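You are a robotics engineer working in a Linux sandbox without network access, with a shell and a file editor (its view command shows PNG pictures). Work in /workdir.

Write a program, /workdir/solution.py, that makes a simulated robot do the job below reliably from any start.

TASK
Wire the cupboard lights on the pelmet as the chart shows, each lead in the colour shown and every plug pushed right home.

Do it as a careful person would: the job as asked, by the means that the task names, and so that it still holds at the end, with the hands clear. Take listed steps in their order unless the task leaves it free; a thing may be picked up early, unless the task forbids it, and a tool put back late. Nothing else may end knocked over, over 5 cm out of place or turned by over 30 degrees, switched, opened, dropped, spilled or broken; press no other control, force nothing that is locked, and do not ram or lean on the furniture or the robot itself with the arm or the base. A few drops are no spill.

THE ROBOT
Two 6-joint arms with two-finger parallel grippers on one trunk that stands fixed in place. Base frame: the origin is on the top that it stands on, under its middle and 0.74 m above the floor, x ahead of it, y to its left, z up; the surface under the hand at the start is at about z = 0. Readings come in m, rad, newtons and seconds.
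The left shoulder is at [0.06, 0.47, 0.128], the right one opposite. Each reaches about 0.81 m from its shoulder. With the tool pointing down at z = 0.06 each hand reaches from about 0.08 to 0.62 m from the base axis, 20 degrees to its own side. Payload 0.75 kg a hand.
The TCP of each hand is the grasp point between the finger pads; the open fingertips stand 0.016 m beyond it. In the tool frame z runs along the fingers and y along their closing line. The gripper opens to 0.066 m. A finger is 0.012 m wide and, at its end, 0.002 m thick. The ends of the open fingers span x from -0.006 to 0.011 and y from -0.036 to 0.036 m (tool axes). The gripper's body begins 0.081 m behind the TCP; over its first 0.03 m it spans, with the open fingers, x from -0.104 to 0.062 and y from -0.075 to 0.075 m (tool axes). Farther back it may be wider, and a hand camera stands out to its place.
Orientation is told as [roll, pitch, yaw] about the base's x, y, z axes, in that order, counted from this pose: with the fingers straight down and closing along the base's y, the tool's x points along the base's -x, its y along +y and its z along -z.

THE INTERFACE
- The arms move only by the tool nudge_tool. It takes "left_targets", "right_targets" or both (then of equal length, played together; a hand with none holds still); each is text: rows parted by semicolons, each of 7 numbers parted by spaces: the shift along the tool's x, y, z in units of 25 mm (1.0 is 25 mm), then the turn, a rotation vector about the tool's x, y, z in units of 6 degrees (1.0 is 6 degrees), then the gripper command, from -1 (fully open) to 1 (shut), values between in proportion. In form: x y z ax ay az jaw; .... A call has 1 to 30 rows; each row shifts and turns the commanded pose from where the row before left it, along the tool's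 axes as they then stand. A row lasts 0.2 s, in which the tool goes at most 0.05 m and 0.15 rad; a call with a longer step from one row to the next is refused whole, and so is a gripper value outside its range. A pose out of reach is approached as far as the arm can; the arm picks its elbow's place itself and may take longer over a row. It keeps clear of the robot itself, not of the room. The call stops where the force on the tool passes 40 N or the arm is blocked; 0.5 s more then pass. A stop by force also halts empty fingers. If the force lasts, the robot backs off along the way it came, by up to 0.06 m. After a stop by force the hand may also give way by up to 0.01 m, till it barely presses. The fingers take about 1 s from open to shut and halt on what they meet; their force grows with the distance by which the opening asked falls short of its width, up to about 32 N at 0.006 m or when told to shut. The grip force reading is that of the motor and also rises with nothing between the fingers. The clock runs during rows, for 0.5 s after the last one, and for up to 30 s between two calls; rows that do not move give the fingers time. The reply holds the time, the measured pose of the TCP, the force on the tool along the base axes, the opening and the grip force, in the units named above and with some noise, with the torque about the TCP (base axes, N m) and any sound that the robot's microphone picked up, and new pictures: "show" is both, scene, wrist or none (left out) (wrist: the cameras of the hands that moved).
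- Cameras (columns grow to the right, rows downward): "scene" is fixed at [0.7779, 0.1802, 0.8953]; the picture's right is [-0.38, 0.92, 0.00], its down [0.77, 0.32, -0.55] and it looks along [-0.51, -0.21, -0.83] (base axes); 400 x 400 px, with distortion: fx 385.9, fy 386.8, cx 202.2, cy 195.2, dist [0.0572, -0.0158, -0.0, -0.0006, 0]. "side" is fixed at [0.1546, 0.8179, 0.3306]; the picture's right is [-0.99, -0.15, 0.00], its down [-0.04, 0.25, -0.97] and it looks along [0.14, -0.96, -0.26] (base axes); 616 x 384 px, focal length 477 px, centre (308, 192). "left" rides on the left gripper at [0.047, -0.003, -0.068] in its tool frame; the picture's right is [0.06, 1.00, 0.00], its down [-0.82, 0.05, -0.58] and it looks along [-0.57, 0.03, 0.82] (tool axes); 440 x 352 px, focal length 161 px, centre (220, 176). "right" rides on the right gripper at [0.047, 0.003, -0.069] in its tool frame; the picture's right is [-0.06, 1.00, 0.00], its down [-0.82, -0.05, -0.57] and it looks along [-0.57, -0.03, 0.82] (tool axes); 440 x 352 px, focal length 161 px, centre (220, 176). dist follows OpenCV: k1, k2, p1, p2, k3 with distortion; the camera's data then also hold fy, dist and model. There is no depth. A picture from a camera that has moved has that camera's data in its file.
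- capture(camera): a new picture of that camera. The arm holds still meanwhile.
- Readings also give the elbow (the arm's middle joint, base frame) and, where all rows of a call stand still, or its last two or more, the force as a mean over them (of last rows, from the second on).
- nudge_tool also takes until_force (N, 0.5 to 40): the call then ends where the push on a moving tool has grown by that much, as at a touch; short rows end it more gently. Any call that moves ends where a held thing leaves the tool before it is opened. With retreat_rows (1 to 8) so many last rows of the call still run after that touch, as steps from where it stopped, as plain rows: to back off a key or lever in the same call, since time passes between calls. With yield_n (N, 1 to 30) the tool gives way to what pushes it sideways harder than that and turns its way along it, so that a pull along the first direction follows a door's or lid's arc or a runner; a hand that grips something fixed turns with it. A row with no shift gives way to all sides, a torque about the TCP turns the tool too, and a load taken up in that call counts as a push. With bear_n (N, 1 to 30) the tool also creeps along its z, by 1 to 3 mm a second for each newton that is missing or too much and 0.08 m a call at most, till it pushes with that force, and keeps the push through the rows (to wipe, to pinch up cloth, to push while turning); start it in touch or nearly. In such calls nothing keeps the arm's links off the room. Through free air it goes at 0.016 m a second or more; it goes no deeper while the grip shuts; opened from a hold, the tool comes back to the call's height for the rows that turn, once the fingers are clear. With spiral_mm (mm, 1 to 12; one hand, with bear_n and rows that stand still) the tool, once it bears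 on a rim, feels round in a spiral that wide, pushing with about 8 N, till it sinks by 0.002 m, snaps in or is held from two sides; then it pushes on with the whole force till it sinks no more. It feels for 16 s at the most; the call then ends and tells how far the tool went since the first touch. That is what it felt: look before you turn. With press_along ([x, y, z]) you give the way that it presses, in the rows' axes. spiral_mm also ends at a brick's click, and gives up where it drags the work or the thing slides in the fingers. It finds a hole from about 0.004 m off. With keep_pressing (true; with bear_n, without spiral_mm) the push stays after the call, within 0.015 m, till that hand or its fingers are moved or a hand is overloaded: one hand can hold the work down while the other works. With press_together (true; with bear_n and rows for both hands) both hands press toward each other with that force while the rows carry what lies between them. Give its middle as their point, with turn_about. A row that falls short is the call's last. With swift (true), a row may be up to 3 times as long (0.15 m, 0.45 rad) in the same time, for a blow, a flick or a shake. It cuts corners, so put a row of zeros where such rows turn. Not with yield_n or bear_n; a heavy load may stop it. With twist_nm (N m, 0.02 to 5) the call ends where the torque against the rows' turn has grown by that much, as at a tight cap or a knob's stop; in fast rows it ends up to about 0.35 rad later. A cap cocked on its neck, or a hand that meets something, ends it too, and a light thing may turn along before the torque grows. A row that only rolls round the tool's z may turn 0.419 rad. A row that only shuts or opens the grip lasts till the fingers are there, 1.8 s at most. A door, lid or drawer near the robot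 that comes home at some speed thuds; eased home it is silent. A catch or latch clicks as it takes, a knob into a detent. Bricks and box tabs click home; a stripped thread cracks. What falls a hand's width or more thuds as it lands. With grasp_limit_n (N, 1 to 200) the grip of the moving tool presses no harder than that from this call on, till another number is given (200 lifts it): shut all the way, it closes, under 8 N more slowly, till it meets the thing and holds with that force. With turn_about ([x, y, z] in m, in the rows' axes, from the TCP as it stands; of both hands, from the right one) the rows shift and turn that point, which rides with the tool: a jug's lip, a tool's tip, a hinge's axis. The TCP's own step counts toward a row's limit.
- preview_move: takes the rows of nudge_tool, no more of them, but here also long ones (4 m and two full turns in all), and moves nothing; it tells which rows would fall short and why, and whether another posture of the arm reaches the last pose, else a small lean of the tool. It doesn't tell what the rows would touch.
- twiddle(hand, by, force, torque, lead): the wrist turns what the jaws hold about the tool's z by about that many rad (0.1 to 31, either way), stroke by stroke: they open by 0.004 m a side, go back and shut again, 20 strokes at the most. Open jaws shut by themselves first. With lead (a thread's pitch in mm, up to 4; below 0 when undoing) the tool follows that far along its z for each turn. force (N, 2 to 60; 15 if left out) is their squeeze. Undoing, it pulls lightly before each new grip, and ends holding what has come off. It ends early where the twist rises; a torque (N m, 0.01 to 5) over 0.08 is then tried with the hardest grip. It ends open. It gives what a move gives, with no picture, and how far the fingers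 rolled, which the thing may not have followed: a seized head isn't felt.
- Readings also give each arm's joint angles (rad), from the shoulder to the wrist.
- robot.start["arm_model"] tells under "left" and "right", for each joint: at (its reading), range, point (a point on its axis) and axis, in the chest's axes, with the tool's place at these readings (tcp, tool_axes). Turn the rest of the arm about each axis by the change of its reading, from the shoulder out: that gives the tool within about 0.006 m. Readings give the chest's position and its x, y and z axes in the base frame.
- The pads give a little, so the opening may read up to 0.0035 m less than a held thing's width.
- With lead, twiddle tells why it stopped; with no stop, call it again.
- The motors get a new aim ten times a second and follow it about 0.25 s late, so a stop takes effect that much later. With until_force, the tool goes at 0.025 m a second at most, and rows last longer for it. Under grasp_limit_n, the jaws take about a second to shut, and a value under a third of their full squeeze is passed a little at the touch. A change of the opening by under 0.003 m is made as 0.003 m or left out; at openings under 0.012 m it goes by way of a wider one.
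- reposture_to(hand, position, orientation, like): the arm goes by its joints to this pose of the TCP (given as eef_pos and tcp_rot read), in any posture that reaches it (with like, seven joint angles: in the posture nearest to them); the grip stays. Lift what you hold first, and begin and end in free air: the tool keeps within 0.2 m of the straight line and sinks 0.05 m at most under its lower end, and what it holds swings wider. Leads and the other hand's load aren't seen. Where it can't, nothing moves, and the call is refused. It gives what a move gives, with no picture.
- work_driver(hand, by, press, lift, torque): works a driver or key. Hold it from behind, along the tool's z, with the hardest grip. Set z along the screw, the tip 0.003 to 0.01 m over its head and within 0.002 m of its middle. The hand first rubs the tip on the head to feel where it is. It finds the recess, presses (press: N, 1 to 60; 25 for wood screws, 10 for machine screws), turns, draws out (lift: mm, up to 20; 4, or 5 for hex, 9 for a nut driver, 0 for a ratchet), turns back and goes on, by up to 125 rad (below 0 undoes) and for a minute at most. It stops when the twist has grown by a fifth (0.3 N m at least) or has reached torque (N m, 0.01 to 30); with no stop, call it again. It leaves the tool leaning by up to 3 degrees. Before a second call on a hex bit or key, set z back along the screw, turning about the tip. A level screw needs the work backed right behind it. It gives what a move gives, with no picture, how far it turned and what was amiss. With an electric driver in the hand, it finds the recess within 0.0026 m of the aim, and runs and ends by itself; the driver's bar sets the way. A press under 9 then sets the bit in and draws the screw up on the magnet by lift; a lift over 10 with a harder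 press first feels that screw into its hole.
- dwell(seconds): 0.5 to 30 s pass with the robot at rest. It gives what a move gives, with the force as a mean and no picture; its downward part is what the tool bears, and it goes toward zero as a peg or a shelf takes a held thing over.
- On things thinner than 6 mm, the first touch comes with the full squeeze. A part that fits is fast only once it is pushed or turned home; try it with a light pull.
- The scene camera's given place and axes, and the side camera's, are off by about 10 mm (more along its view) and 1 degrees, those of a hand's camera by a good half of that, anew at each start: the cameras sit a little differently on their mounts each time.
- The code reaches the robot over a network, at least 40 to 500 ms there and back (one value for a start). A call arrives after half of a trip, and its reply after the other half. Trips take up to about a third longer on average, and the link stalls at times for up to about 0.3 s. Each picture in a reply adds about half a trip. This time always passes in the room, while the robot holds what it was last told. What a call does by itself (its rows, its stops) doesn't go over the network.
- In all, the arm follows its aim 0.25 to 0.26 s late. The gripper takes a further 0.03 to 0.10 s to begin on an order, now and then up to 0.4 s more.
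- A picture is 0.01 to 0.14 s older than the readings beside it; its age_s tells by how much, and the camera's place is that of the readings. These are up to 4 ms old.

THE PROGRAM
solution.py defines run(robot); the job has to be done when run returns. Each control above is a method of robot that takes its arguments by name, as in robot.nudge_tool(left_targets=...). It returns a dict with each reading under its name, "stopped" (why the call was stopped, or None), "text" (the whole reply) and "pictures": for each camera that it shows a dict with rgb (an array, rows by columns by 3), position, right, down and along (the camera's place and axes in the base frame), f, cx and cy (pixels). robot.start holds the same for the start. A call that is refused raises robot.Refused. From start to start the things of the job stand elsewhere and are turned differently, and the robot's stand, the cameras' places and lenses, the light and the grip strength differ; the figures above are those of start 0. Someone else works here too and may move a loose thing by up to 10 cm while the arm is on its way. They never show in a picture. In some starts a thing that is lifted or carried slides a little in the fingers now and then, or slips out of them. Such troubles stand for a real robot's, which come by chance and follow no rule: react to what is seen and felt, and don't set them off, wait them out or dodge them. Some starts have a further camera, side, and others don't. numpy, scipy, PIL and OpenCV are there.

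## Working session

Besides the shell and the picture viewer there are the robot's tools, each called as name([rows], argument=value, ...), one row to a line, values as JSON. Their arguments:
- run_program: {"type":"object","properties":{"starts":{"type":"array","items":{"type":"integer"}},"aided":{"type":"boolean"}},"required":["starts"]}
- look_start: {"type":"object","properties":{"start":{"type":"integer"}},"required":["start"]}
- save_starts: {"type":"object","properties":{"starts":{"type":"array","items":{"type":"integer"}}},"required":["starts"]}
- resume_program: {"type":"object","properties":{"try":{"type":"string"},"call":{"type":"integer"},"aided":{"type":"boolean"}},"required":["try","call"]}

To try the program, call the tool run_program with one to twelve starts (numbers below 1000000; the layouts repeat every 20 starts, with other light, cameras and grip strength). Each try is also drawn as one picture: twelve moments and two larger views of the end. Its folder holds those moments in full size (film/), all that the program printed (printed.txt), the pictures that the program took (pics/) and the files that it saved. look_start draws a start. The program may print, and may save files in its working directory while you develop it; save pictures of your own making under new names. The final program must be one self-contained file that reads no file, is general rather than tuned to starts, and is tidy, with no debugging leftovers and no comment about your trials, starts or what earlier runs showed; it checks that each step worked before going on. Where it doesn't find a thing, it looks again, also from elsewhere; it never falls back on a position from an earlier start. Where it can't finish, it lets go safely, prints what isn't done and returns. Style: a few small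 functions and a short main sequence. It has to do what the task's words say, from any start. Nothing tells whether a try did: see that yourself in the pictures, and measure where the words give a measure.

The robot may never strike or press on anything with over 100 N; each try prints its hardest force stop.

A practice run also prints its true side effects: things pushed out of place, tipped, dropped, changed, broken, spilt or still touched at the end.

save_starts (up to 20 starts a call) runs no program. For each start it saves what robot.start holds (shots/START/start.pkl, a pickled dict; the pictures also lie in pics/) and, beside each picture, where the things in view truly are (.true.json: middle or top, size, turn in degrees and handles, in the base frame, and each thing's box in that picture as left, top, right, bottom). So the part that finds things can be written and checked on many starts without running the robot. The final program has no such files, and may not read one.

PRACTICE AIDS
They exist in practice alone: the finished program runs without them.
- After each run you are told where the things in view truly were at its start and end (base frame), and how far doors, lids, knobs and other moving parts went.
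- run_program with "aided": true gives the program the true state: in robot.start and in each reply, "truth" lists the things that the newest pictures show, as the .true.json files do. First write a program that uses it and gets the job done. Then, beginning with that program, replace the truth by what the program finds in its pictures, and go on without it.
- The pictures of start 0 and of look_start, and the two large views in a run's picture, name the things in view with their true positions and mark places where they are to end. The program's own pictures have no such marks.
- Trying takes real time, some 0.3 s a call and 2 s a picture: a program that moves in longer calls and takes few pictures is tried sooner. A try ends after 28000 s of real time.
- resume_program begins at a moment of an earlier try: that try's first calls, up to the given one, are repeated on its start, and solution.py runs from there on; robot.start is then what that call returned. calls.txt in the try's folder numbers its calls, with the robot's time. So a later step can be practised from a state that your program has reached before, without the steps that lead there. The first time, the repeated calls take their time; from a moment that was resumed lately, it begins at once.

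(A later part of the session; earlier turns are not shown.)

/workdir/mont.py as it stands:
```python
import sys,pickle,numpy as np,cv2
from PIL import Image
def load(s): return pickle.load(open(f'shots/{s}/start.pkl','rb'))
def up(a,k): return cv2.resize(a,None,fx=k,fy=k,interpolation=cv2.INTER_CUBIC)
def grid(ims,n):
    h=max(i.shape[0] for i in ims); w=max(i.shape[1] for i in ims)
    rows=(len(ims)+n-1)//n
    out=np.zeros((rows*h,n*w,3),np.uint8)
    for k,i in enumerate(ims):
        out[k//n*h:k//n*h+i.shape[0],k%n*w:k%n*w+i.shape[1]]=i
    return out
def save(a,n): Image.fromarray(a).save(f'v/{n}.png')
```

run_program(starts=[0], aided=true)

```text
start 0: the program ran to its end; ended at 92 s after 71 calls; force stops 0; side effects: none; picture: runs/002_start0/film.png
truly, at the start (base frame, m): red lead middle [0.195, 0.293, 0.003]; red plug middle [0.311, 0.334, 0.007], turned -80.0 degrees; red plug middle [0.309, 0.275, 0.007], turned -82.0 degrees; blue lead middle [0.262, 0.228, 0.003]; blue plug middle [0.384, 0.231, 0.007], turned -101.0 degrees; blue plug middle [0.371, 0.177, 0.007], turned -101.0 degrees; red lead middle [0.264, 0.062, 0.003]; red plug middle [0.365, 0.125, 0.007], turned -71.0 degrees; red plug middle [0.383, 0.072, 0.007], turned -71.0 degrees; white lead middle [0.234, -0.048, 0.003]; white plug middle [0.349, -0.009, 0.007], turned -85.0 degrees; white plug middle [0.354, -0.065, 0.007], turned -85.0 degrees; white lead middle [0.277, -0.177, 0.004]; white plug middle [0.394, -0.156, 0.007], turned -92.0 degrees; white plug middle [0.394, -0.211, 0.007], turned -98.0 degrees; blue lead middle [0.243, -0.233, 0.003]
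truly, at the end (base frame, m): red lead middle [0.195, 0.293, 0.003]; red plug middle [0.311, 0.334, 0.007], turned -80.0 degrees; red plug middle [0.309, 0.275, 0.007], turned -82.0 degrees; blue lead middle [0.262, 0.228, 0.003]; blue plug middle [0.384, 0.231, 0.007], turned -101.0 degrees; blue plug middle [0.371, 0.177, 0.007], turned -101.0 degrees; red lead middle [0.264, 0.062, 0.003]; red plug middle [0.365, 0.125, 0.007], turned -71.0 degrees; red plug middle [0.383, 0.072, 0.007], turned -71.0 degrees; white lead middle [0.234, -0.048, 0.003]; white plug middle [0.349, -0.009, 0.007], turned -85.0 degrees; white plug middle [0.354, -0.065, 0.007], turned -85.0 degrees; white lead middle [0.277, -0.177, 0.004]; white plug middle [0.394, -0.156, 0.007], turned -92.0 degrees; white plug middle [0.394, -0.211, 0.007], turned -98.0 degrees; blue lead middle [0.243, -0.233, 0.003]
.2, -0.1, 2.2] 0.066 None
go [0.4  0.2  0.05] (0, 0, 0) -> 74.0 [0.3935, 0.2011, 0.0454] [0.007, 0.016, -0.007] [-5.5, 4.9, -0.5] 0.066 None
go [0.4  0.2  0.05] (0, 0, 0) -> 75.1 [0.3982, 0.1991, 0.0491] [0.005, 0.0, 0.002] [-5.7, 5.0, 0.5] 0.066 None
go [0.4  0.1  0.05] (0, 0, 0) -> 77.2 [0.4027, 0.1027, 0.0514] [0.003, -0.007, 0.0] [-7.8, 8.2, -0.3] 0.066 None
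go [0.4  0.1  0.05] (0, 0, 0) -> 78.3 [0.4022, 0.1006, 0.0515] [-0.002, 0.0, 0.002] [-2.1, 3.2, 1.5] 0.066 None
go [0.4  0.   0.05] (0, 0, 0) -> 80.5 [0.3989, -0.0041, 0.0472] [-0.003, 0.002, -0.003] [-9.2, 14.1, -2.7] 0.066 None
go [0.4  0.   0.05] (0, 0, 0) -> 81.7 [0.3991, -0.0007, 0.0402] [0.012, 0.009, 0.002] [9.6, -13.1, 0.4] 0.066 None
go [ 0.4  -0.1   0.05] (0, 0, 0) -> 83.0 [0.4013, -0.0143, 0.0522] [0.002, 0.0, 0.002] [-3.9, 6.7, 0.5] 0.066 None
go [ 0.4  -0.1   0.05] (0, 0, 0) -> 84.2 [0.4013, -0.0147, 0.0513] [0.0, 0.0, 0.002] [-3.1, 5.4, 0.7] 0.066 None
59.72598648071289
go [0.33 0.3  0.06] (0, 0, 0) -> 88.1 [0.3284, 0.2981, 0.0595] [0.0, 0.005, 0.003] [6.0, -4.0, -0.3] 0.066 None
go [0.311 0.334 0.03 ] (0, 0, 0) -> 89.4 [0.3094, 0.333, 0.0292] [-0.005, 0.0, -0.004] [5.2, -3.3, -2.0] 0.066 None
go [0.311 0.334 0.03 ] (0, 0.6, 0) -> 91.8 [0.3079, 0.3371, 0.0315] [-0.007, 0.586, -0.001] [-7.0, 2.3, 1.5] 0.066 None
time_s: 91.8
left_eef_pos: [0.3079, 0.3371, 0.0315]
left_tcp_rot: [-0.007, 0.586, -0.001]
left_force: [-7.0, 2.3, 1.5]
left_wrist_torque: [0.03, -0.19, -0.01]
left_width: 0.066
left_finger_force: 0.2
left_joint angles: [0.353, 0.33, 0.0, 1.946, 0.201, 1.424, 0.265]
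left_elbow: [0.2041, 0.417, 0.3931]
right_eef_pos: [0.3191, -0.1507, 0.2371]
right_tcp_rot: [-0.009, 0.007, 0.005]
right_force: [0.4, -0.7, 0.5]
right_wrist_torque: [-0.03, -0.03, -0.01]
right_width: 0.066
right_finger_force: 0.0
right_joint angles: [0.888, 0.188, 0.0, 1.299, 0.002, 1.667, 0.881]
right_elbow: [0.1321, -0.3811, 0.412]
left joints allow a turn about the tool's z of: [3.316, -2.793]
chest position: [-0.0, -0.0002, 0.1281]
chest axes: [[1.0, 0.0, 0.0], [0.0, 1.0, 0.0], [0.0, 0.0, 1.0]]
dict_keys(['stopped', 'text', 'time_s', 'left_eef_pos', 'left_tcp_rot', 'left_force', 'left_wrist_torque', 'left_width', 'left_finger_force', 'left_joint angles', 'left_elbow', 'right_eef_pos', 'right_tcp_rot', 'right_force', 'right_wrist_torque', 'right_width', 'right_finger_force', 'right_joint angles', 'right_elbow', "left joints allow a turn about the tool's z of", 'chest position', 'chest axes', 'truth', 'pictures'])
```

```bash
cd /workdir; ls -R runs/002_start0 | head -50; cat runs/002_start0/printed.txt | cut -c1-170| sed -n '1,4p;23,100p'; head -5 runs/002_start0/calls.txt
```

```text
runs/002_start0:
calls.txt
film
film.png
log.pkl
pics
printed.txt
solution.py

runs/002_start0/film:
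00_0s.png
01_12s.png
02_18s.png
03_29s.png
04_35s.png
05_47s.png
06_52s.png
07_64s.png
08_71s.png
09_83s.png
10_88s.png
11_92s.png

runs/002_start0/pics:
000_left.json
000_left.png
000_right.json
000_right.png
000_scene.json
000_scene.png
000_side.json
000_side.png
072_left.json
072_left.png
074_left.json
074_left.png
077_left.json
077_left.png
079_left.json
079_left.png
082_left.json
082_left.png
085_left.json
085_left.png
086_left.json
086_left.png
086_scene.json
086_scene.png
/workdir/runs/002_start0
1.5 [0.3385, 0.0983, 0.2363] [0.016, 0.008, -0.005] [-3.5, 4.9, -3.7] 0.066 None
2.6 [0.3385, 0.0983, 0.2364] [0.016, 0.008, -0.005] [-4.1, 5.0, -3.5] 0.066 None
3.8 [0.3385, 0.0982, 0.2365] [0.016, 0.008, -0.005] [-2.1, 4.8, -3.6] 0.066 None
right_elbow: [0.1321, -0.3811, 0.412]
left joints allow a turn about the tool's z of: [3.84, -2.094]
chest position: [-0.0, -0.0002, 0.1281]
chest axes: [[1.0, 0.0, 0.0], [0.0, 1.0, 0.0], [0.0, 0.0, 1.0]]
go [0.36 0.2  0.12] (0, 0, 0) -> 6.2 [0.3581, 0.2015, 0.1158] [0.003, 0.016, 0.002] [7.0, -5.4, -0.1] 0.066 None
7.3 [0.3576, 0.2019, 0.1156] [0.003, 0.016, 0.002] [5.6, -7.1, 0.1] 0.066 None
8.4 [0.3579, 0.2019, 0.1159] [0.003, 0.016, 0.002] [6.0, -6.2, 0.1] 0.066 None
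9.6 [0.3578, 0.202, 0.1159] [0.003, 0.016, 0.002] [6.0, -6.2, 1.2] 0.066 None
go [0.36 0.2  0.12] (0, 0, 0) -> 10.8 [0.359, 0.2029, 0.1161] [0.007, 0.009, 0.003] [-0.3, 0.2, -4.9] 0.066 None
go [0.36 0.2  0.12] (0, 0, 0) -> 11.9 [0.3605, 0.2001, 0.1181] [0.002, -0.002, 0.0] [1.0, 0.3, -4.0] 0.066 None
go [0.36 0.2  0.12] (0, 0, 0) -> 13.1 [0.3608, 0.1979, 0.1201] [-0.003, -0.007, -0.005] [0.3, 0.6, -4.3] 0.066 None
small steps
[0, 0.04, 0]
14.2 [0.3609, 0.1978, 0.121] [-0.005, -0.009, -0.005] [1.2, -1.4, -3.9] 0.066 None
15.4 [0.361, 0.1977, 0.1215] [-0.005, -0.009, -0.005] [0.8, -0.6, -4.4] 0.066 None
16.5 [0.361, 0.1976, 0.1224] [-0.007, -0.01, -0.005] [3.1, -2.0, -3.3] 0.066 None
17.6 [0.3612, 0.1978, 0.1237] [-0.009, -0.014, -0.007] [4.3, -4.3, -1.0] 0.066 None
18.9 [0.3612, 0.1979, 0.1239] [-0.009, -0.014, -0.005] [4.2, -3.9, -1.0] 0.066 None
20.1 [0.3617, 0.1987, 0.1254] [-0.012, -0.016, -0.007] [7.4, -6.7, 0.8] 0.066 None
21.3 [0.3608, 0.1999, 0.1253] [-0.011, -0.016, -0.007] [6.8, -6.4, 0.6] 0.066 None
22.4 [0.361, 0.2003, 0.1253] [-0.011, -0.016, -0.007] [5.3, -4.1, -0.2] 0.066 None
[0, -0.04, 0]
23.6 [0.3613, 0.2007, 0.1255] [-0.011, -0.016, -0.007] [3.8, -3.5, 0.8] 0.066 None
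24.8 [0.3613, 0.2007, 0.1256] [-0.012, -0.016, -0.007] [0.2, -0.8, -1.5] 0.066 None
25.9 [0.3614, 0.2006, 0.1257] [-0.012, -0.016, -0.007] [-0.8, 0.8, -1.4] 0.066 None
27.1 [0.3614, 0.2004, 0.1259] [-0.012, -0.018, -0.005] [0.0, -0.3, -1.3] 0.066 None
28.2 [0.3611, 0.1996, 0.126] [-0.012, -0.018, -0.005] [-3.4, 2.5, -2.9] 0.066 None
29.3 [0.3612, 0.1981, 0.1273] [-0.016, -0.021, -0.005] [-3.1, 4.1, -2.7] 0.066 None
30.5 [0.3612, 0.1973, 0.1279] [-0.016, -0.021, -0.005] [-4.5, 4.7, -1.4] 0.066 None
31.6 [0.3606, 0.1964, 0.1278] [-0.018, -0.021, -0.005] [-4.7, 4.4, -2.7] 0.066 None
[0, 0, 0.04]
32.8 [0.3605, 0.1961, 0.128] [-0.017, -0.023, -0.005] [-0.8, 1.9, 1.1] 0.066 None
33.9 [0.3606, 0.1959, 0.128] [-0.017, -0.023, -0.005] [-1.1, 1.6, 0.2] 0.066 None
35.1 [0.361, 0.1956, 0.1283] [-0.019, -0.024, -0.005] [-2.2, 2.6, 0.4] 0.066 None
36.2 [0.3614, 0.1953, 0.1281] [-0.021, -0.026, -0.005] [-0.5, 0.6, 2.4] 0.066 None
37.4 [0.3621, 0.1945, 0.1279] [-0.025, -0.03, -0.005] [2.1, -0.9, 2.7] 0.066 None
38.5 [0.362, 0.1946, 0.1277] [-0.025, -0.03, -0.005] [0.7, 0.0, 3.0] 0.066 None
39.7 [0.3624, 0.1942, 0.1275] [-0.026, -0.031, -0.005] [0.5, 0.2, 2.9] 0.066 None
40.9 [0.363, 0.1937, 0.1263] [-0.026, -0.031, -0.005] [0.5, 0.9, 2.6] 0.066 None
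[0, 0, -0.04]
42.0 [0.3629, 0.1938, 0.1261] [-0.024, -0.031, -0.005] [0.5, -0.4, 2.2] 0.066 None
43.2 [0.3628, 0.1939, 0.1259] [-0.024, -0.03, -0.005] [-1.0, 0.3, -0.4] 0.066 None
44.3 [0.3627, 0.1939, 0.1258] [-0.024, -0.03, -0.005] [-1.9, -0.1, -0.5] 0.066 None
45.4 [0.3619, 0.1945, 0.1257] [-0.022, -0.028, -0.005] [-3.1, 2.3, -0.7] 0.066 None
46.6 [0.3614, 0.1952, 0.1261] [-0.017, -0.023, -0.005] [-4.7, 4.8, -2.5] 0.066 None
47.7 [0.3615, 0.1951, 0.1263] [-0.017, -0.023, -0.005] [-3.3, 2.3, -1.6] 0.066 None
48.9 [0.361, 0.1953, 0.1268] [-0.016, -0.021, -0.005] [-4.3, 4.0, -1.7] 0.066 None
50.0 [0.3615, 0.1951, 0.1285] [-0.016, -0.021, -0.005] [-4.3, 4.3, -3.2] 0.066 None
[0.04, 0, 0]
51.2 [0.3616, 0.195, 0.1287] [-0.016, -0.021, -0.005] [-0.7, 0.4, 0.5] 0.066 None
52.4 [0.3614, 0.1948, 0.1288] [-0.016, -0.021, -0.005] [3.2, -2.9, 2.3] 0.066 None
53.5 [0.361, 0.195, 0.1284] [-0.016, -0.019, -0.005] [4.6, -4.8, 2.0] 0.066 None
54.6 [0.3599, 0.194, 0.1282] [-0.016, -0.019, -0.005] [5.4, -4.1, 1.5] 0.066 None
55.8 [0.3592, 0.1947, 0.127] [-0.014, -0.017, -0.005] [5.8, -5.2, 0.9] 0.066 None
57.0 [0.3566, 0.1939, 0.1254] [-0.01, -0.016, -0.005] [7.7, -5.7, 0.8] 0.066 None
58.1 [0.3561, 0.1945, 0.1246] [-0.01, -0.014, -0.005] [7.7, -5.4, 2.0] 0.066 None
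59.2 [0.3552, 0.1948, 0.1244] [-0.01, -0.014, -0.005] [7.8, -5.6, 1.3] 0.066 None
[-0.04, 0, 0]
60.4 [0.3549, 0.195, 0.1245] [-0.01, -0.014, -0.005] [2.1, -1.5, -1.9] 0.066 None
61.5 [0.3549, 0.1949, 0.1246] [-0.01, -0.016, -0.005] [1.8, -1.3, -1.1] 0.066 None
62.7 [0.355, 0.1949, 0.1248] [-0.01, -0.016, -0.005] [-1.5, 1.7, -2.5] 0.066 None
63.9 [0.3554, 0.1949, 0.1251] [-0.012, -0.016, -0.007] [-0.2, -0.4, -1.7] 0.066 None
65.0 [0.3555, 0.1944, 0.1258] [-0.014, -0.017, -0.007] [-3.1, 2.9, -2.7] 0.066 None
66.2 [0.3571, 0.1941, 0.1275] [-0.016, -0.021, -0.007] [-4.6, 3.8, -1.9] 0.066 None
67.3 [0.3578, 0.1934, 0.1284] [-0.018, -0.022, -0.007] [-4.6, 4.1, -2.0] 0.066 None
68.5 [0.3586, 0.1943, 0.1289] [-0.017, -0.023, -0.006] [-5.0, 3.8, -2.4] 0.066 None
47.22034192085266
go [0.4  0.3  0.05] (0, 0, 0) -> 70.7 [0.4052, 0.2994, 0.0548] [-0.009, -0.01, 0.005] [2.5, -0.3, 3.7] 0.066 None
go [0.4  0.3  0.05] (0, 0, 0) -> 71.8 [0.4022, 0.3008, 0.0496] [-0.003, 0.0, 0.0] [1.2, -0.1, 2.2] 0.066 None
go [0.4  0.2  0.05] (0, 0, 0) -> 74.0 [0.3935, 0.2011, 0.0454] [0.007, 0.016, -0.007] [-5.5, 4.9, -0.5] 0.066 None
go [0.4  0.2  0.05] (0, 0, 0) -> 75.1 [0.3982, 0.1991, 0.0491] [0.005, 0.0, 0.002] [-5.7, 5.0, 0.5] 0.066 None
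go [0.4  0.1  0.05] (0, 0, 0) -> 77.2 [0.4027, 0.1027, 0.0514] [0.003, -0.007, 0.0] [-7.8, 8.2, -0.3] 0.066 None
go [0.4  0.1  0.05] (0, 0, 0) -> 78.3 [0.4022, 0.1006, 0.0515] [-0.002, 0.0, 0.002] [-2.1, 3.2, 1.5] 0.066 None
go [0.4  0.   0.05] (0, 0, 0) -> 80.5 [0.3989, -0.0041, 0.0472] [-0.003, 0.002, -0.003] [-9.2, 14.1, -2.7] 0.066 None
go [0.4  0.   0.05] (0, 0, 0) -> 81.7 [0.3991, -0.0007, 0.0402] [0.012, 0.009, 0.002] [9.6, -13.1, 0.4] 0.066 None
go [ 0.4  -0.1   0.05] (0, 0, 0) -> 83.0 [0.4013, -0.0143, 0.0522] [0.002, 0.0, 0.002] [-3.9, 6.7, 0.5] 0.066 None
go [ 0.4  -0.1   0.05] (0, 0, 0) -> 84.2 [0.4013, -0.0147, 0.0513] [0.0, 0.0, 0.002] [-3.1, 5.4, 0.7] 0.066 None
59.72598648071289
1 1.5 s nudge_tool
2 2.6 s nudge_tool
3 3.8 s nudge_tool
4 6.2 s nudge_tool
5 7.3 s nudge_tool
```

View /workdir/runs/002_start0/film.png

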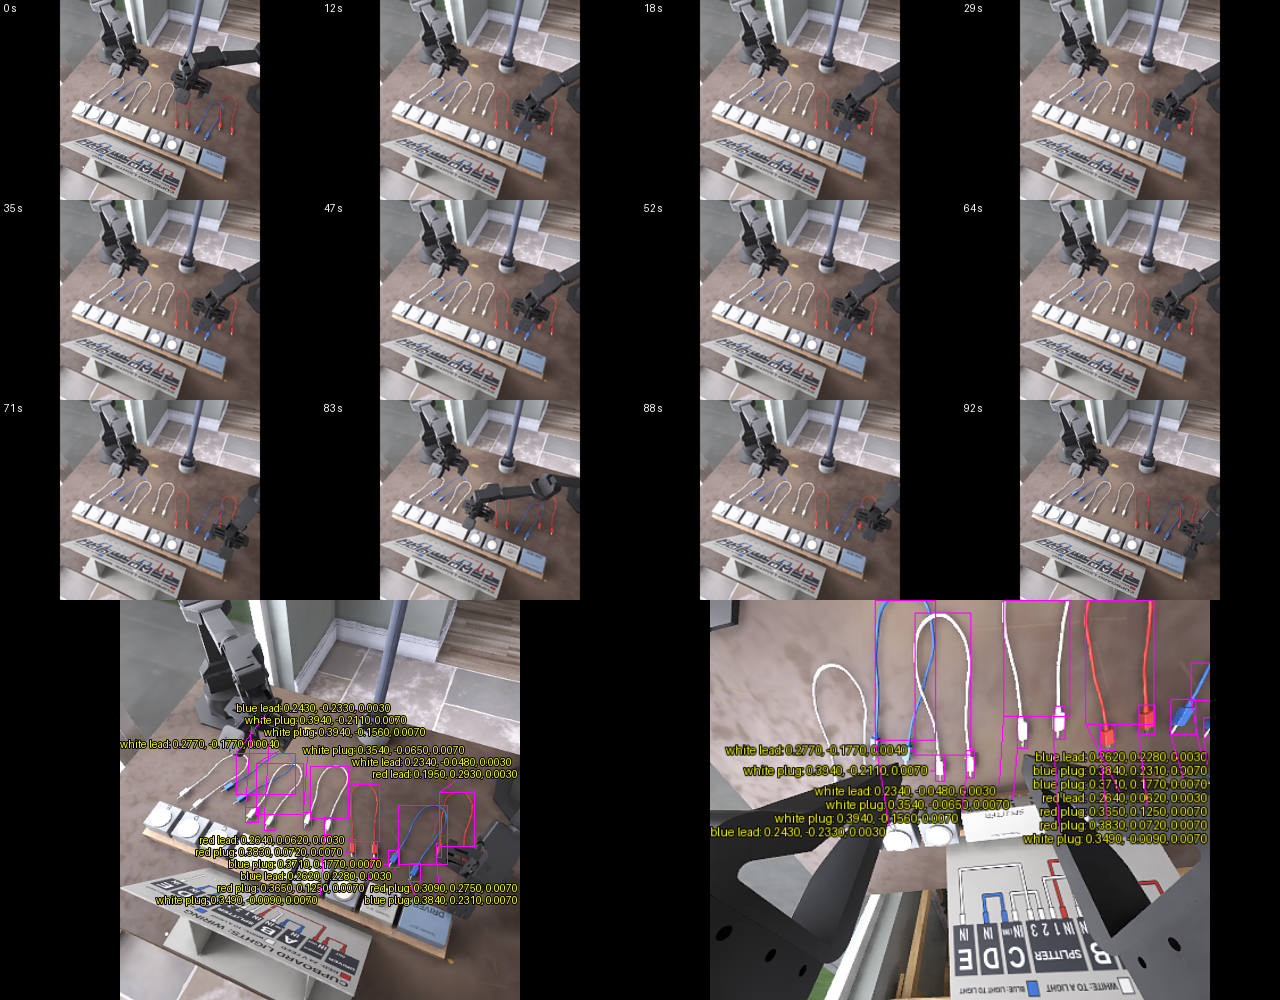

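```bash
cd /workdir; python3 -c "
from mont import *
import glob
fs=sorted(glob.glob('runs/002_start0/pics/0[78]*_left.png'))
ims=[up(np.array(Image.open(f))[::-1,::-1],2) for f in fs]
save(grid(ims[:4],2),'a');save(grid([ims[5],ims[6]],2),'b')
"
```

```text
(no output)
```

View /workdir/v/a.png

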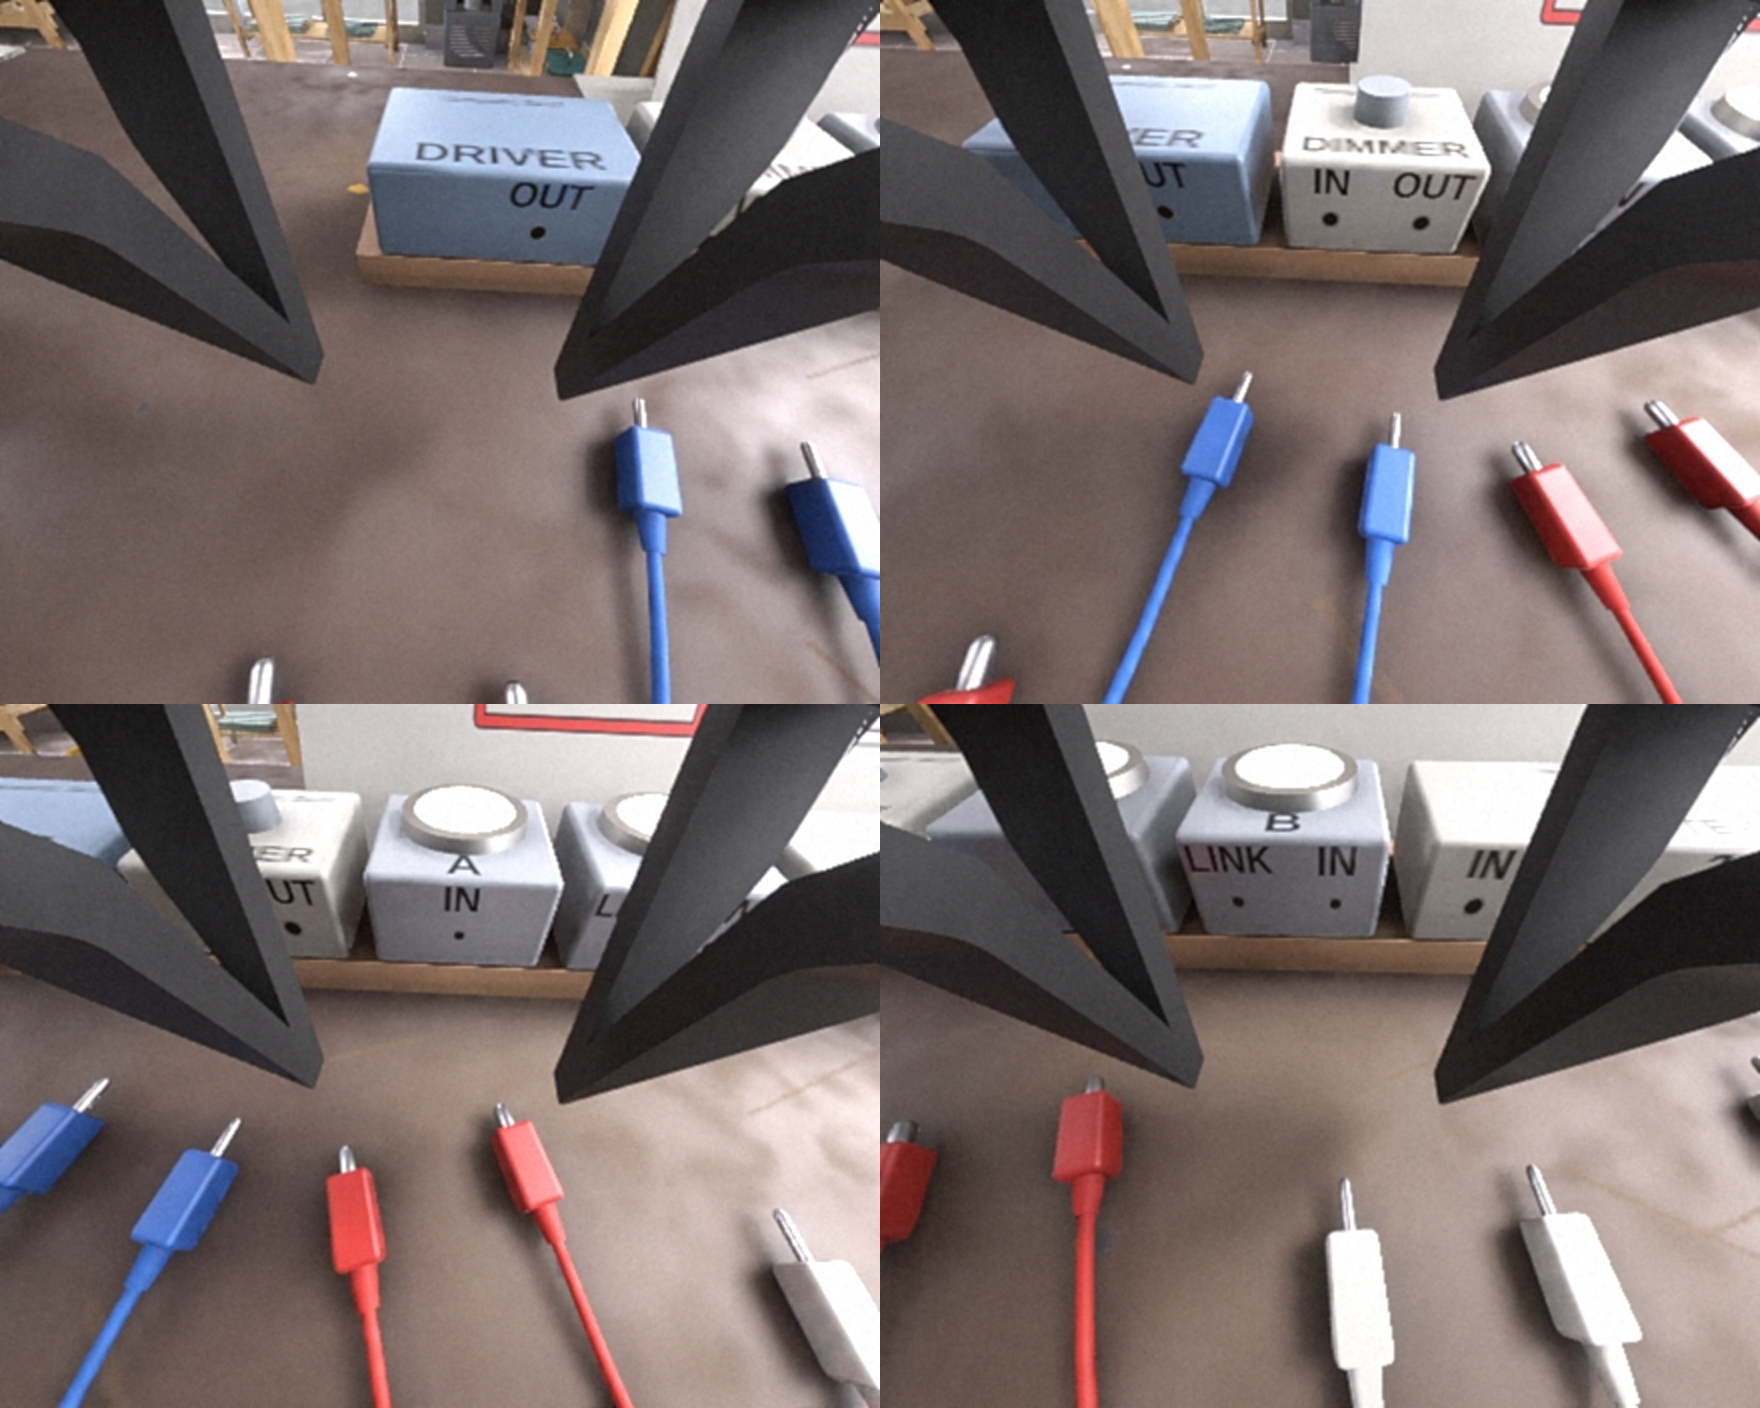

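View /workdir/v/b.png

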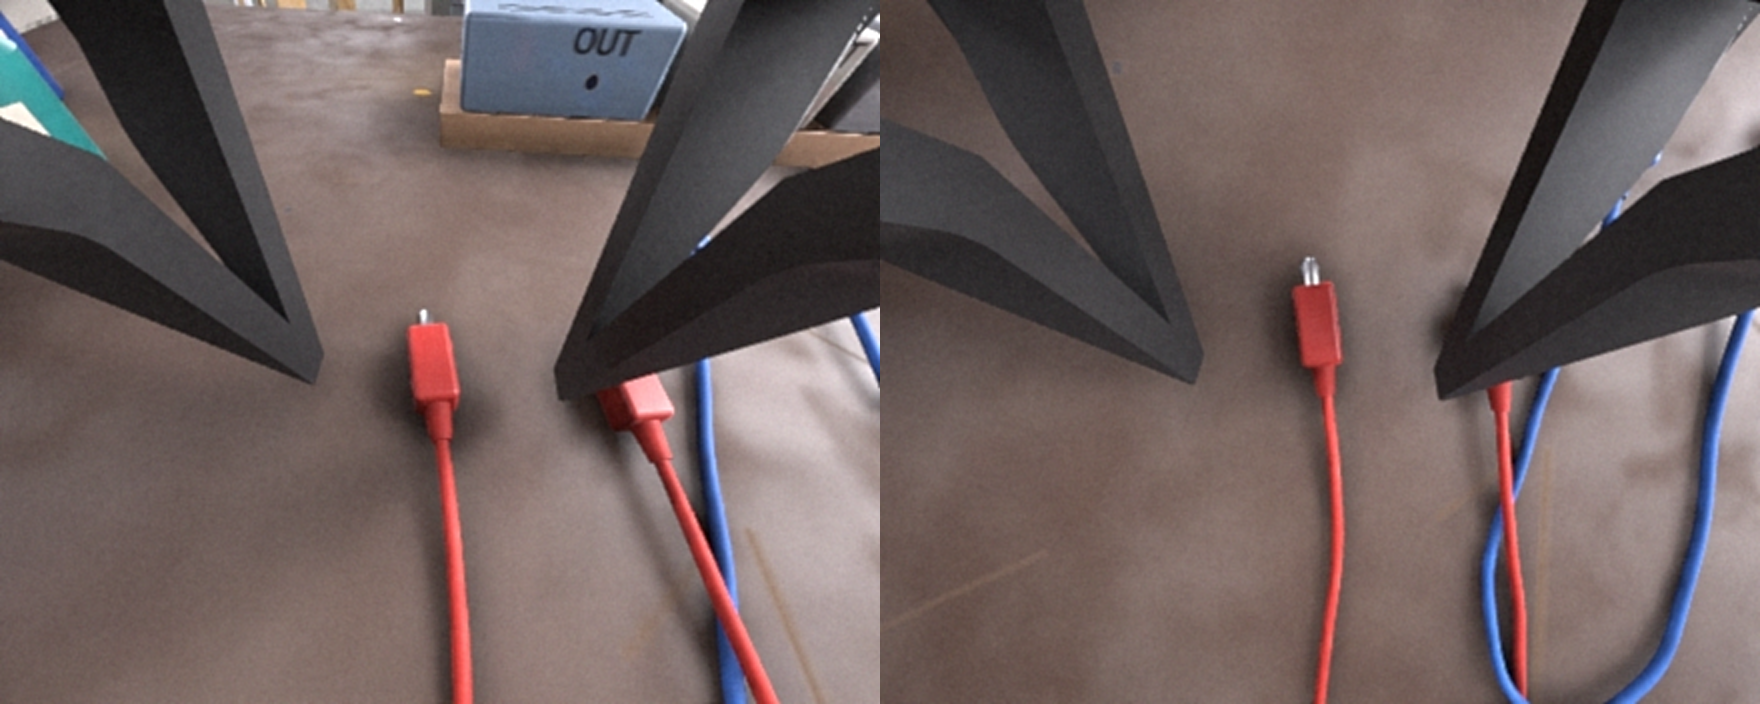

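```bash
cd /workdir; cat > kin.py <<'E'
import numpy as np
from scipy.spatial.transform import Rotation as Rot
R0=np.diag([-1.,1,-1])
J6=[0,1,3,4,5,6]
def ori(rpy): return Rot.from_euler('xyz',rpy).as_matrix()@R0
def rv(v): return Rot.from_rotvec(v).as_matrix()
def lg(R): return Rot.from_matrix(R).as_rotvec()
class Kin:
    def __init__(s,start,side):
        m=start['arm_model'][side]; c=np.array(start['chest position'])
        s.at=np.array(m['at'])[J6]; s.pt=np.array(m['point'])[J6]+c; s.ax=np.array(m['axis'])[J6]
        s.ax/=np.linalg.norm(s.ax,axis=1)[:,None]
        s.p=np.array(m['tcp'])+c; s.R=Rot.from_matrix(np.array(m['tool_axes']).T).as_matrix()
    def fk(s,q):
        R=np.eye(3); t=np.zeros(3); A=[];P=[]
        for a,p,d in zip(s.ax,s.pt,q-s.at):
            a=R@a; p=R@p+t; A.append(a);P.append(p)
            D=rv(a*d); R=D@R; t=D@(t-p)+p
        p=R@s.p+t
        J=np.vstack([np.cross(A,p-np.array(P)).T,np.array(A).T])
        return p,R@s.R,J
    def ik(s,p,R,q):
        q=np.array(q,float)
        for _ in range(20):
            a,B,J=s.fk(q); e=np.r_[p-a,lg(R@B.T)]
            q=q+np.clip(np.linalg.solve(J.T@J+1e-6*np.eye(6),J.T@e),-.3,.3)
            if abs(e).max()<1e-6:break
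        return q
E
cat > an1.py <<'E'
from kin import *
import pickle
np.set_printoptions(precision=1,suppress=True,linewidth=200,floatmode='fixed',sign=' ')
st=pickle.load(open('shots/0/start.pkl','rb')); K=Kin(st,'left')
L=pickle.load(open('runs/002_start0/log.pkl','rb'))
p=np.array(st['left_eef_pos']);R=ori(st['left_tcp_rot'])
qp=None
for side,rows,k,r in L:
    for w in rows:
        p=p+R@np.array(w[:3])*.025; R=R@rv(np.radians(np.array(w[3:6])*6))
    q=np.array(r['left_joint angles'])[J6]
    a,B,J=K.fk(q); pm=np.array(r['left_eef_pos']); Rm=ori(r['left_tcp_rot'])
    qc=K.ik(p,R,q); 
    tau=J.T@np.r_[r['left_force'],r['left_wrist_torque']]
    f=lambda v,n=6,d=1:' '.join(f'{x:{n}.{d}f}' for x in v)
    print(f((a-pm)*1e3,4),'| cmd-meas',f((p-pm)*1e3,5),'| dq',f((qc-q)*1e3,5,0),'| mv',f((q-(qp if qp is not None else q))*1e3,4,0),'| tau',f(tau,5,2))
    qp=q
E
python3 an1.py
```

```text
-0.1 -0.3 -0.2 | cmd-meas  -0.4  -0.3  -0.2 | dq    -0    -2     3     2    -3    -0 | mv    0    0    0    0    0    0 | tau -0.03  0.87  1.75  0.05  0.99 -0.03
-0.1 -0.3 -0.3 | cmd-meas  -0.4  -0.3  -0.3 | dq    -0    -2     3     2    -3    -0 | mv    0    0    0    0    0    0 | tau  0.14  0.74  1.76  0.12  1.09 -0.01
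-0.1 -0.2 -0.4 | cmd-meas  -0.4  -0.2  -0.4 | dq    -0    -2     3     2    -3    -0 | mv    0    0    0    0    0    0 | tau -0.56  0.98  1.65 -0.18  0.87 -0.00
 0.1 -0.3  0.3 | cmd-meas   1.3  -1.9   3.6 | dq     3    -5    -4    -3    -3     3 | mv -199 -203  709    9 -512 -195 | tau -0.23  0.10 -2.39 -0.17 -1.59 -0.04
-0.1 -0.6  0.7 | cmd-meas   1.8  -2.3   3.8 | dq     3    -3    -6    -5    -3     3 | mv    0   -2    2    2    0    0 | tau  0.58  0.04 -2.47  0.25 -1.60  0.03
-0.6 -0.4  0.1 | cmd-meas   1.5  -2.3   3.5 | dq     3    -3    -7    -5    -3     3 | mv    0    0    1    0    0    0 | tau  0.28  0.04 -2.37  0.06 -1.53 -0.05
-0.3 -0.7  0.1 | cmd-meas   1.6  -2.4   3.5 | dq     3    -3    -7    -5    -2     3 | mv    0    0    0    0   -1    0 | tau  0.23 -0.45 -2.73  0.04 -1.58  0.00
-0.4 -0.9  0.3 | cmd-meas   2.5  -5.3   7.4 | dq     7    -6   -17    -7    -1     5 | mv    0   -1    0   -7   -2    3 | tau -0.01  1.86  1.39  0.03 -0.04  0.03
-0.0 -0.3  0.3 | cmd-meas   1.9  -5.4   9.4 | dq     8    -8   -20    -4     4     6 | mv    3    0   -7   -4   -4    0 | tau -0.39  1.82  1.19 -0.15  0.10  0.03
-0.3 -0.3 -0.3 | cmd-meas   1.1  -3.2   9.2 | dq     4   -11   -17    -1    10     5 | mv    4    0   -5    0    0    0 | tau -0.25  1.63  1.18 -0.11 -0.07 -0.01
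-0.2 -0.4 -0.1 | cmd-meas   1.0  -2.1   8.3 | dq     2   -11   -13    -1     9     3 | mv    0   -2   -1    0    0    0 | tau  0.08  1.41  0.43  0.06 -0.52  0.01
-0.3 -0.3  0.2 | cmd-meas   0.9  -1.0   7.8 | dq     0   -11   -10    -1     8     1 | mv    0   -2    0    0    0    0 | tau -0.07  1.61  0.82 -0.03 -0.35  0.03
-0.3 -0.2  0.1 | cmd-meas   0.9   0.1   6.9 | dq    -2   -11    -7    -1     7    -1 | mv    0   -2    0    0    0    0 | tau -0.24  1.18 -0.23 -0.14 -0.85 -0.00
 0.1  0.2  0.1 | cmd-meas   0.7   0.9   5.6 | dq    -2   -11    -4    -1     6    -1 | mv   -2   -3    0    0    0   -1 | tau  0.14  0.35 -1.49  0.03 -1.24 -0.01
 0.1  0.1 -0.1 | cmd-meas   0.7   1.8   5.4 | dq    -3   -13    -1    -1     5    -3 | mv    0    0    0    0    0    0 | tau  0.06  0.37 -1.37  0.02 -1.15 -0.03
 0.1 -0.1 -0.0 | cmd-meas   0.2   2.0   3.9 | dq    -3   -11     1    -1     5    -1 | mv   -2   -4    0    0    0   -4 | tau -0.04 -0.28 -3.02 -0.02 -1.92  0.06
-0.0 -0.4 -0.2 | cmd-meas   1.1   1.8   3.9 | dq    -5   -10    -1    -1     4    -3 | mv    0   -3    5    0    0    0 | tau  0.09 -0.15 -2.73  0.02 -1.75 -0.00
 0.3 -0.2  0.6 | cmd-meas   0.9   2.4   3.9 | dq    -5   -10     2    -1     3    -3 | mv   -2   -2    0    0    0   -2 | tau -0.24  0.17 -1.76 -0.08 -1.23  0.05
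 0.0 -0.6  0.4 | cmd-meas   0.6   1.0   3.7 | dq    -3    -8    -1    -1     4    -0 | mv    0    0    0    0    0   -1 | tau  0.06 -0.14 -1.51  0.02 -0.84 -0.03
 0.3 -0.3  0.3 | cmd-meas   0.6  -0.0   3.7 | dq    -0    -6    -4    -1     5     2 | mv   -1    0    0    0    0    0 | tau  0.18  0.71  0.35  0.08 -0.02  0.01
 0.2 -0.2  0.2 | cmd-meas   0.5  -0.9   3.6 | dq     2    -4    -6    -1     5     4 | mv    0    0    0    0    0    0 | tau  0.01  0.60  0.76 -0.02  0.26 -0.04
-0.1 -0.3  0.0 | cmd-meas   0.5  -1.7   3.4 | dq     2    -2    -9    -1     6     5 | mv    1    0    0    0    0    1 | tau  0.09  0.55  0.35  0.01 -0.01 -0.00
-0.3 -0.1 -0.1 | cmd-meas   0.8  -1.9   3.3 | dq     2     1   -12    -1     7     4 | mv    2    0    0    0    0    2 | tau  0.19  1.08  1.95  0.07  0.75 -0.02
 0.1 -0.1  0.1 | cmd-meas   0.7  -1.4   2.0 | dq     2     3   -10    -1     8     2 | mv    2    0   -5    0    0    4 | tau -0.39  0.90  2.03 -0.23  0.82 -0.00
-0.0 -0.3  0.1 | cmd-meas   0.7  -1.6   1.4 | dq     2     5   -11    -1     9     3 | mv    2    0   -2    0    0    1 | tau -0.16  0.38  2.07 -0.05  1.11 -0.03
 0.3  0.3  0.2 | cmd-meas   1.3  -1.7   1.5 | dq     3     7   -14    -1    10     1 | mv    1    0    0    0    0    4 | tau -0.04  0.94  2.47 -0.02  1.14  0.00
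 0.3 -0.4  0.6 | cmd-meas   1.4  -1.5   0.3 | dq     1     8   -10    -1     7     1 | mv    2    0   -2    0    0    0 | tau -0.34 -0.24  0.42 -0.13  0.57 -0.01
 0.2 -0.2  0.6 | cmd-meas   1.3  -1.3  -0.7 | dq     1     9    -8    -1     4     1 | mv    0    0    0    0    0    0 | tau -0.16  0.11  0.67 -0.08  0.57 -0.02
-0.1 -0.0  0.3 | cmd-meas   0.9  -1.0  -2.0 | dq     1    10    -6    -1     2     1 | mv    0    0    0    0   -1    0 | tau -0.17  0.05  1.06 -0.13  0.89 -0.01
 0.1 -0.3  0.5 | cmd-meas   0.5  -0.7  -2.8 | dq     1    11    -4    -1     3     1 | mv    0    0    0    0   -4    0 | tau -0.04 -0.82 -0.33 -0.03  0.29 -0.00
 0.1 -0.1  0.7 | cmd-meas  -0.1   0.1  -3.6 | dq     1    12    -2    -1     4     1 | mv    0    0    0    0   -5    0 | tau -0.31 -0.87 -1.18 -0.12 -0.22  0.00
 0.2 -0.2  0.9 | cmd-meas  -0.0  -0.0  -4.4 | dq     1    13     0    -1     1     1 | mv    0    0    0    0    0    0 | tau -0.17 -1.03 -0.84 -0.08  0.06 -0.02
 0.0  0.0 -0.2 | cmd-meas  -0.4   0.4  -5.2 | dq     1    12     0    -1     2     1 | mv    0    2    2    0   -4    0 | tau -0.20 -0.96 -0.70 -0.08  0.16  0.00
-0.2  0.1  0.2 | cmd-meas  -1.0   0.8  -5.0 | dq     1    11     2    -1     2     1 | mv    0    2    0    0   -3    0 | tau -0.42 -0.87 -0.50 -0.20  0.22  0.01
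-0.1  0.0  0.4 | cmd-meas  -0.9   0.8  -3.8 | dq     1    10     0    -1     5     1 | mv    0    0    0    0    0    0 | tau -0.03 -0.83 -0.76 -0.05 -0.08  0.01
 0.0 -0.1  0.6 | cmd-meas  -0.8   0.7  -2.6 | dq     1     9    -2    -1     8     1 | mv    0    0    0    0    0    0 | tau  0.18 -0.04  0.18  0.09 -0.01  0.01
-0.3  0.3 -0.3 | cmd-meas  -0.7   0.7  -1.5 | dq     1     7    -6    -1    11     1 | mv    0    1    2    0    0    0 | tau  0.52  0.03  0.35  0.25  0.09  0.03
 0.5 -0.3  0.3 | cmd-meas   0.0   0.1  -0.4 | dq     1     6    -6    -1    12     1 | mv    0    0   -2    0    3    0 | tau  0.16  0.12  1.13  0.07  0.60  0.00
-0.0 -0.0 -0.1 | cmd-meas   0.5  -0.6   0.2 | dq     1     5    -8    -1     8     1 | mv    0    0    0    0    7    0 | tau -0.16  0.86  2.48 -0.08  1.18  0.00
 0.3 -0.3  0.3 | cmd-meas   0.4  -0.5   1.0 | dq     1     4    -8    -1    11     1 | mv    0    0   -2    0    0    0 | tau  0.23  0.47  1.42  0.08  0.62 -0.02
 0.3 -0.1  0.3 | cmd-meas   0.9  -0.7   1.5 | dq     1     3    -8    -1     8     1 | mv    0    0   -2    0    6    0 | tau -0.01  0.48  1.95 -0.02  0.96 -0.01
-0.2  0.1  0.1 | cmd-meas   0.4  -0.4   0.8 | dq     1     2    -5    -1     4     1 | mv    0    0   -5    0    7    0 | tau -0.11  1.07  2.42 -0.06  1.00  0.00
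 0.2 -0.2  0.5 | cmd-meas  -0.7  -0.3   0.6 | dq     2    -0     0    -1     3     3 | mv    0    0   -2    0    0    0 | tau  0.04 -0.17  0.11  0.06  0.19  0.03
-0.2 -0.6  0.4 | cmd-meas  -1.5  -0.1   0.5 | dq     2    -3     3    -2     2     2 | mv    2    0    0    0    0    2 | tau -0.03 -0.81 -1.77 -0.01 -0.75  0.02
-0.2 -0.4  0.2 | cmd-meas  -2.1  -0.3   0.9 | dq     4    -5     5    -2     1     4 | mv    0    0    2    0    0    0 | tau  0.19 -0.63 -2.28  0.08 -1.15 -0.01
-0.3  0.1 -0.2 | cmd-meas  -2.0   0.7   1.1 | dq     2    -7     6    -2    -0     5 | mv    3    0    2    0    0    1 | tau -0.25 -0.40 -2.14 -0.10 -1.14 -0.01
 0.0 -0.3  0.5 | cmd-meas  -2.3  -0.0   2.2 | dq     4    -9     6    -2     1     4 | mv    0   -1    3    0   -2    2 | tau -0.06 -0.21 -2.32  0.03 -1.40  0.02
 0.3 -0.1  0.4 | cmd-meas  -0.7   0.8   3.8 | dq     1   -11     3    -2     2     2 | mv    5    0    6    0   -2    4 | tau -0.44 -0.15 -2.76 -0.21 -1.71  0.01
 0.2 -0.2 -0.3 | cmd-meas  -1.2   0.2   4.6 | dq     3   -13     2    -2     4     3 | mv    0    0    5    0   -3    1 | tau -0.49 -0.62 -3.04 -0.22 -1.65 -0.03
 0.4  0.1  0.7 | cmd-meas  -1.3  -0.1   4.8 | dq     4   -12     2    -2     3     5 | mv    0   -4    3    0    0    0 | tau -0.46 -0.35 -2.91 -0.24 -1.70 -0.03
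 0.6  0.0  0.0 | cmd-meas  -0.0  -0.3   4.7 | dq     3    -9    -3    -2     6     3 | mv    0    0    2    0   -2    0 | tau -0.11  0.69 -0.26 -0.07 -0.57 -0.02
 0.1 -0.5  0.3 | cmd-meas   1.0  -0.2   4.6 | dq    -1    -6    -7    -2     7     1 | mv    2   -1    0    0    0    0 | tau -0.10  0.49 -0.26  0.00 -0.38 -0.01
 0.5  0.1  0.1 | cmd-meas   1.9  -0.2   4.4 | dq    -1    -4   -10    -2     8    -1 | mv   -2    0    0    0    0    0 | tau -0.13  0.92  1.28 -0.05  0.37  0.04
 0.1  0.1 -0.2 | cmd-meas   2.5  -0.2   4.2 | dq    -3    -1   -13    -2     9    -1 | mv    0    0    0    0    0   -1 | tau  0.17  0.78  0.55  0.11  0.07  0.00
 0.6  0.1  0.3 | cmd-meas   3.4   0.3   3.5 | dq    -4     1   -12    -2     8    -3 | mv    0    0   -4    0    2    0 | tau  0.00  0.90  1.80  0.00  0.66 -0.01
 0.3 -0.2  0.0 | cmd-meas   2.8   0.6   1.8 | dq    -5     3   -11    -2     9    -3 | mv   -1    0   -5    0    0   -2 | tau  0.14  0.57  2.05  0.07  0.99  0.00
-0.2  0.3 -0.0 | cmd-meas   3.1   1.3   0.9 | dq    -7     6   -11    -1     7    -4 | mv    0    0   -3    0    3    0 | tau  0.03  0.65  2.17  0.04  1.08  0.02
-0.1 -0.4  0.1 | cmd-meas   3.3   0.4   0.4 | dq    -6     8   -12    -1     8    -4 | mv   -2    0   -2    0    0   -2 | tau  0.23  0.72  2.22  0.16  1.01  0.02
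 0.1 -0.3  0.5 | cmd-meas  -2.2   1.3  -4.1 | dq     2    10     3    -7     5     1 | mv -290   40  211    7 -237 -281 | tau -0.28 -1.38 -1.59 -0.20 -0.27 -0.04
-0.1 -0.2 -0.2 | cmd-meas  -4.5   0.5  -3.6 | dq     8     3     8   -11     5    10 | mv    0    8   11    0   -5   -5 | tau -0.18 -1.06 -1.10 -0.12 -0.36  0.01
-0.1 -0.4  0.7 | cmd-meas   1.6  -0.6  -0.5 | dq     2     8    -9    -9     5    11 | mv  220  147 -217    0   85  211 | tau -0.14  0.64  2.45 -0.09  1.29 -0.01
 0.1 -0.5  0.2 | cmd-meas   3.4   0.3   0.4 | dq    -4     5    -9    -6     3     1 | mv    0    3  -17   -8    2   14 | tau -0.18  0.47  2.50 -0.01  1.60  0.03
 0.3 -0.0  0.4 | cmd-meas   0.8  -2.4  -1.3 | dq     2    10   -11     2     2    -1 | mv  145  212 -368   -4  152  147 | tau  0.04  0.82  3.19  0.04  2.06  0.01
-0.0  0.2 -0.5 | cmd-meas  -1.4  -3.0  -2.8 | dq     6     8    -7    -0    -0     6 | mv    0    5   -6   10    3   -4 | tau -0.33 -0.26  0.88 -0.17  0.96  0.01
 0.2 -0.2  0.1 | cmd-meas  -0.3   1.1  -0.2 | dq    -0    -2     6    -1     2     3 | mv  127  384 -701    0  314  122 | tau -0.41  2.74  3.95 -0.14  3.17 -0.01
-0.2 -0.0 -0.0 | cmd-meas   0.6   1.8   9.6 | dq    -2   -27    21    -4    -5    -0 | mv   -3    5   14   -1   -1    2 | tau -0.09 -1.51 -3.29  0.01 -3.10  0.01
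 0.4  0.1 -0.7 | cmd-meas  -0.8 -83.8   8.1 | dq    75     0     0    -1     0    76 | mv   10  147 -328   -2  167   12 | tau -0.42  0.13  0.84 -0.04  1.38  0.02
-0.3 -0.5  0.5 | cmd-meas  -2.2 -169.1   7.6 | dq   120     0     0   170     0    77 | mv    2    5  -11    0    4    0 | tau -0.33 -0.17  0.48 -0.00  1.01 -0.01
 0.1  0.2  0.2 | cmd-meas   0.5 -166.9   4.7 | dq   333   311  -465    -3   137   328 | mv -391 -1103 1864    3 -756 -391 | tau  0.06 -0.21 -2.38 -0.01 -1.26 -0.02
-0.3 -0.2  0.1 | cmd-meas   2.7 -166.0   4.9 | dq   380   283  -424   -11   128   384 | mv  -68  -35  173    4 -145  -77 | tau  0.15  0.10 -1.87 -0.01 -1.09 -0.04
 0.1 -0.7  0.3 | cmd-meas   5.8 -169.1   3.5 | dq   338   239  -429   162   108   318 | mv -146  330 -351  194  581 -225 | tau  0.37  0.12  2.30 -0.17  1.23  0.01
```

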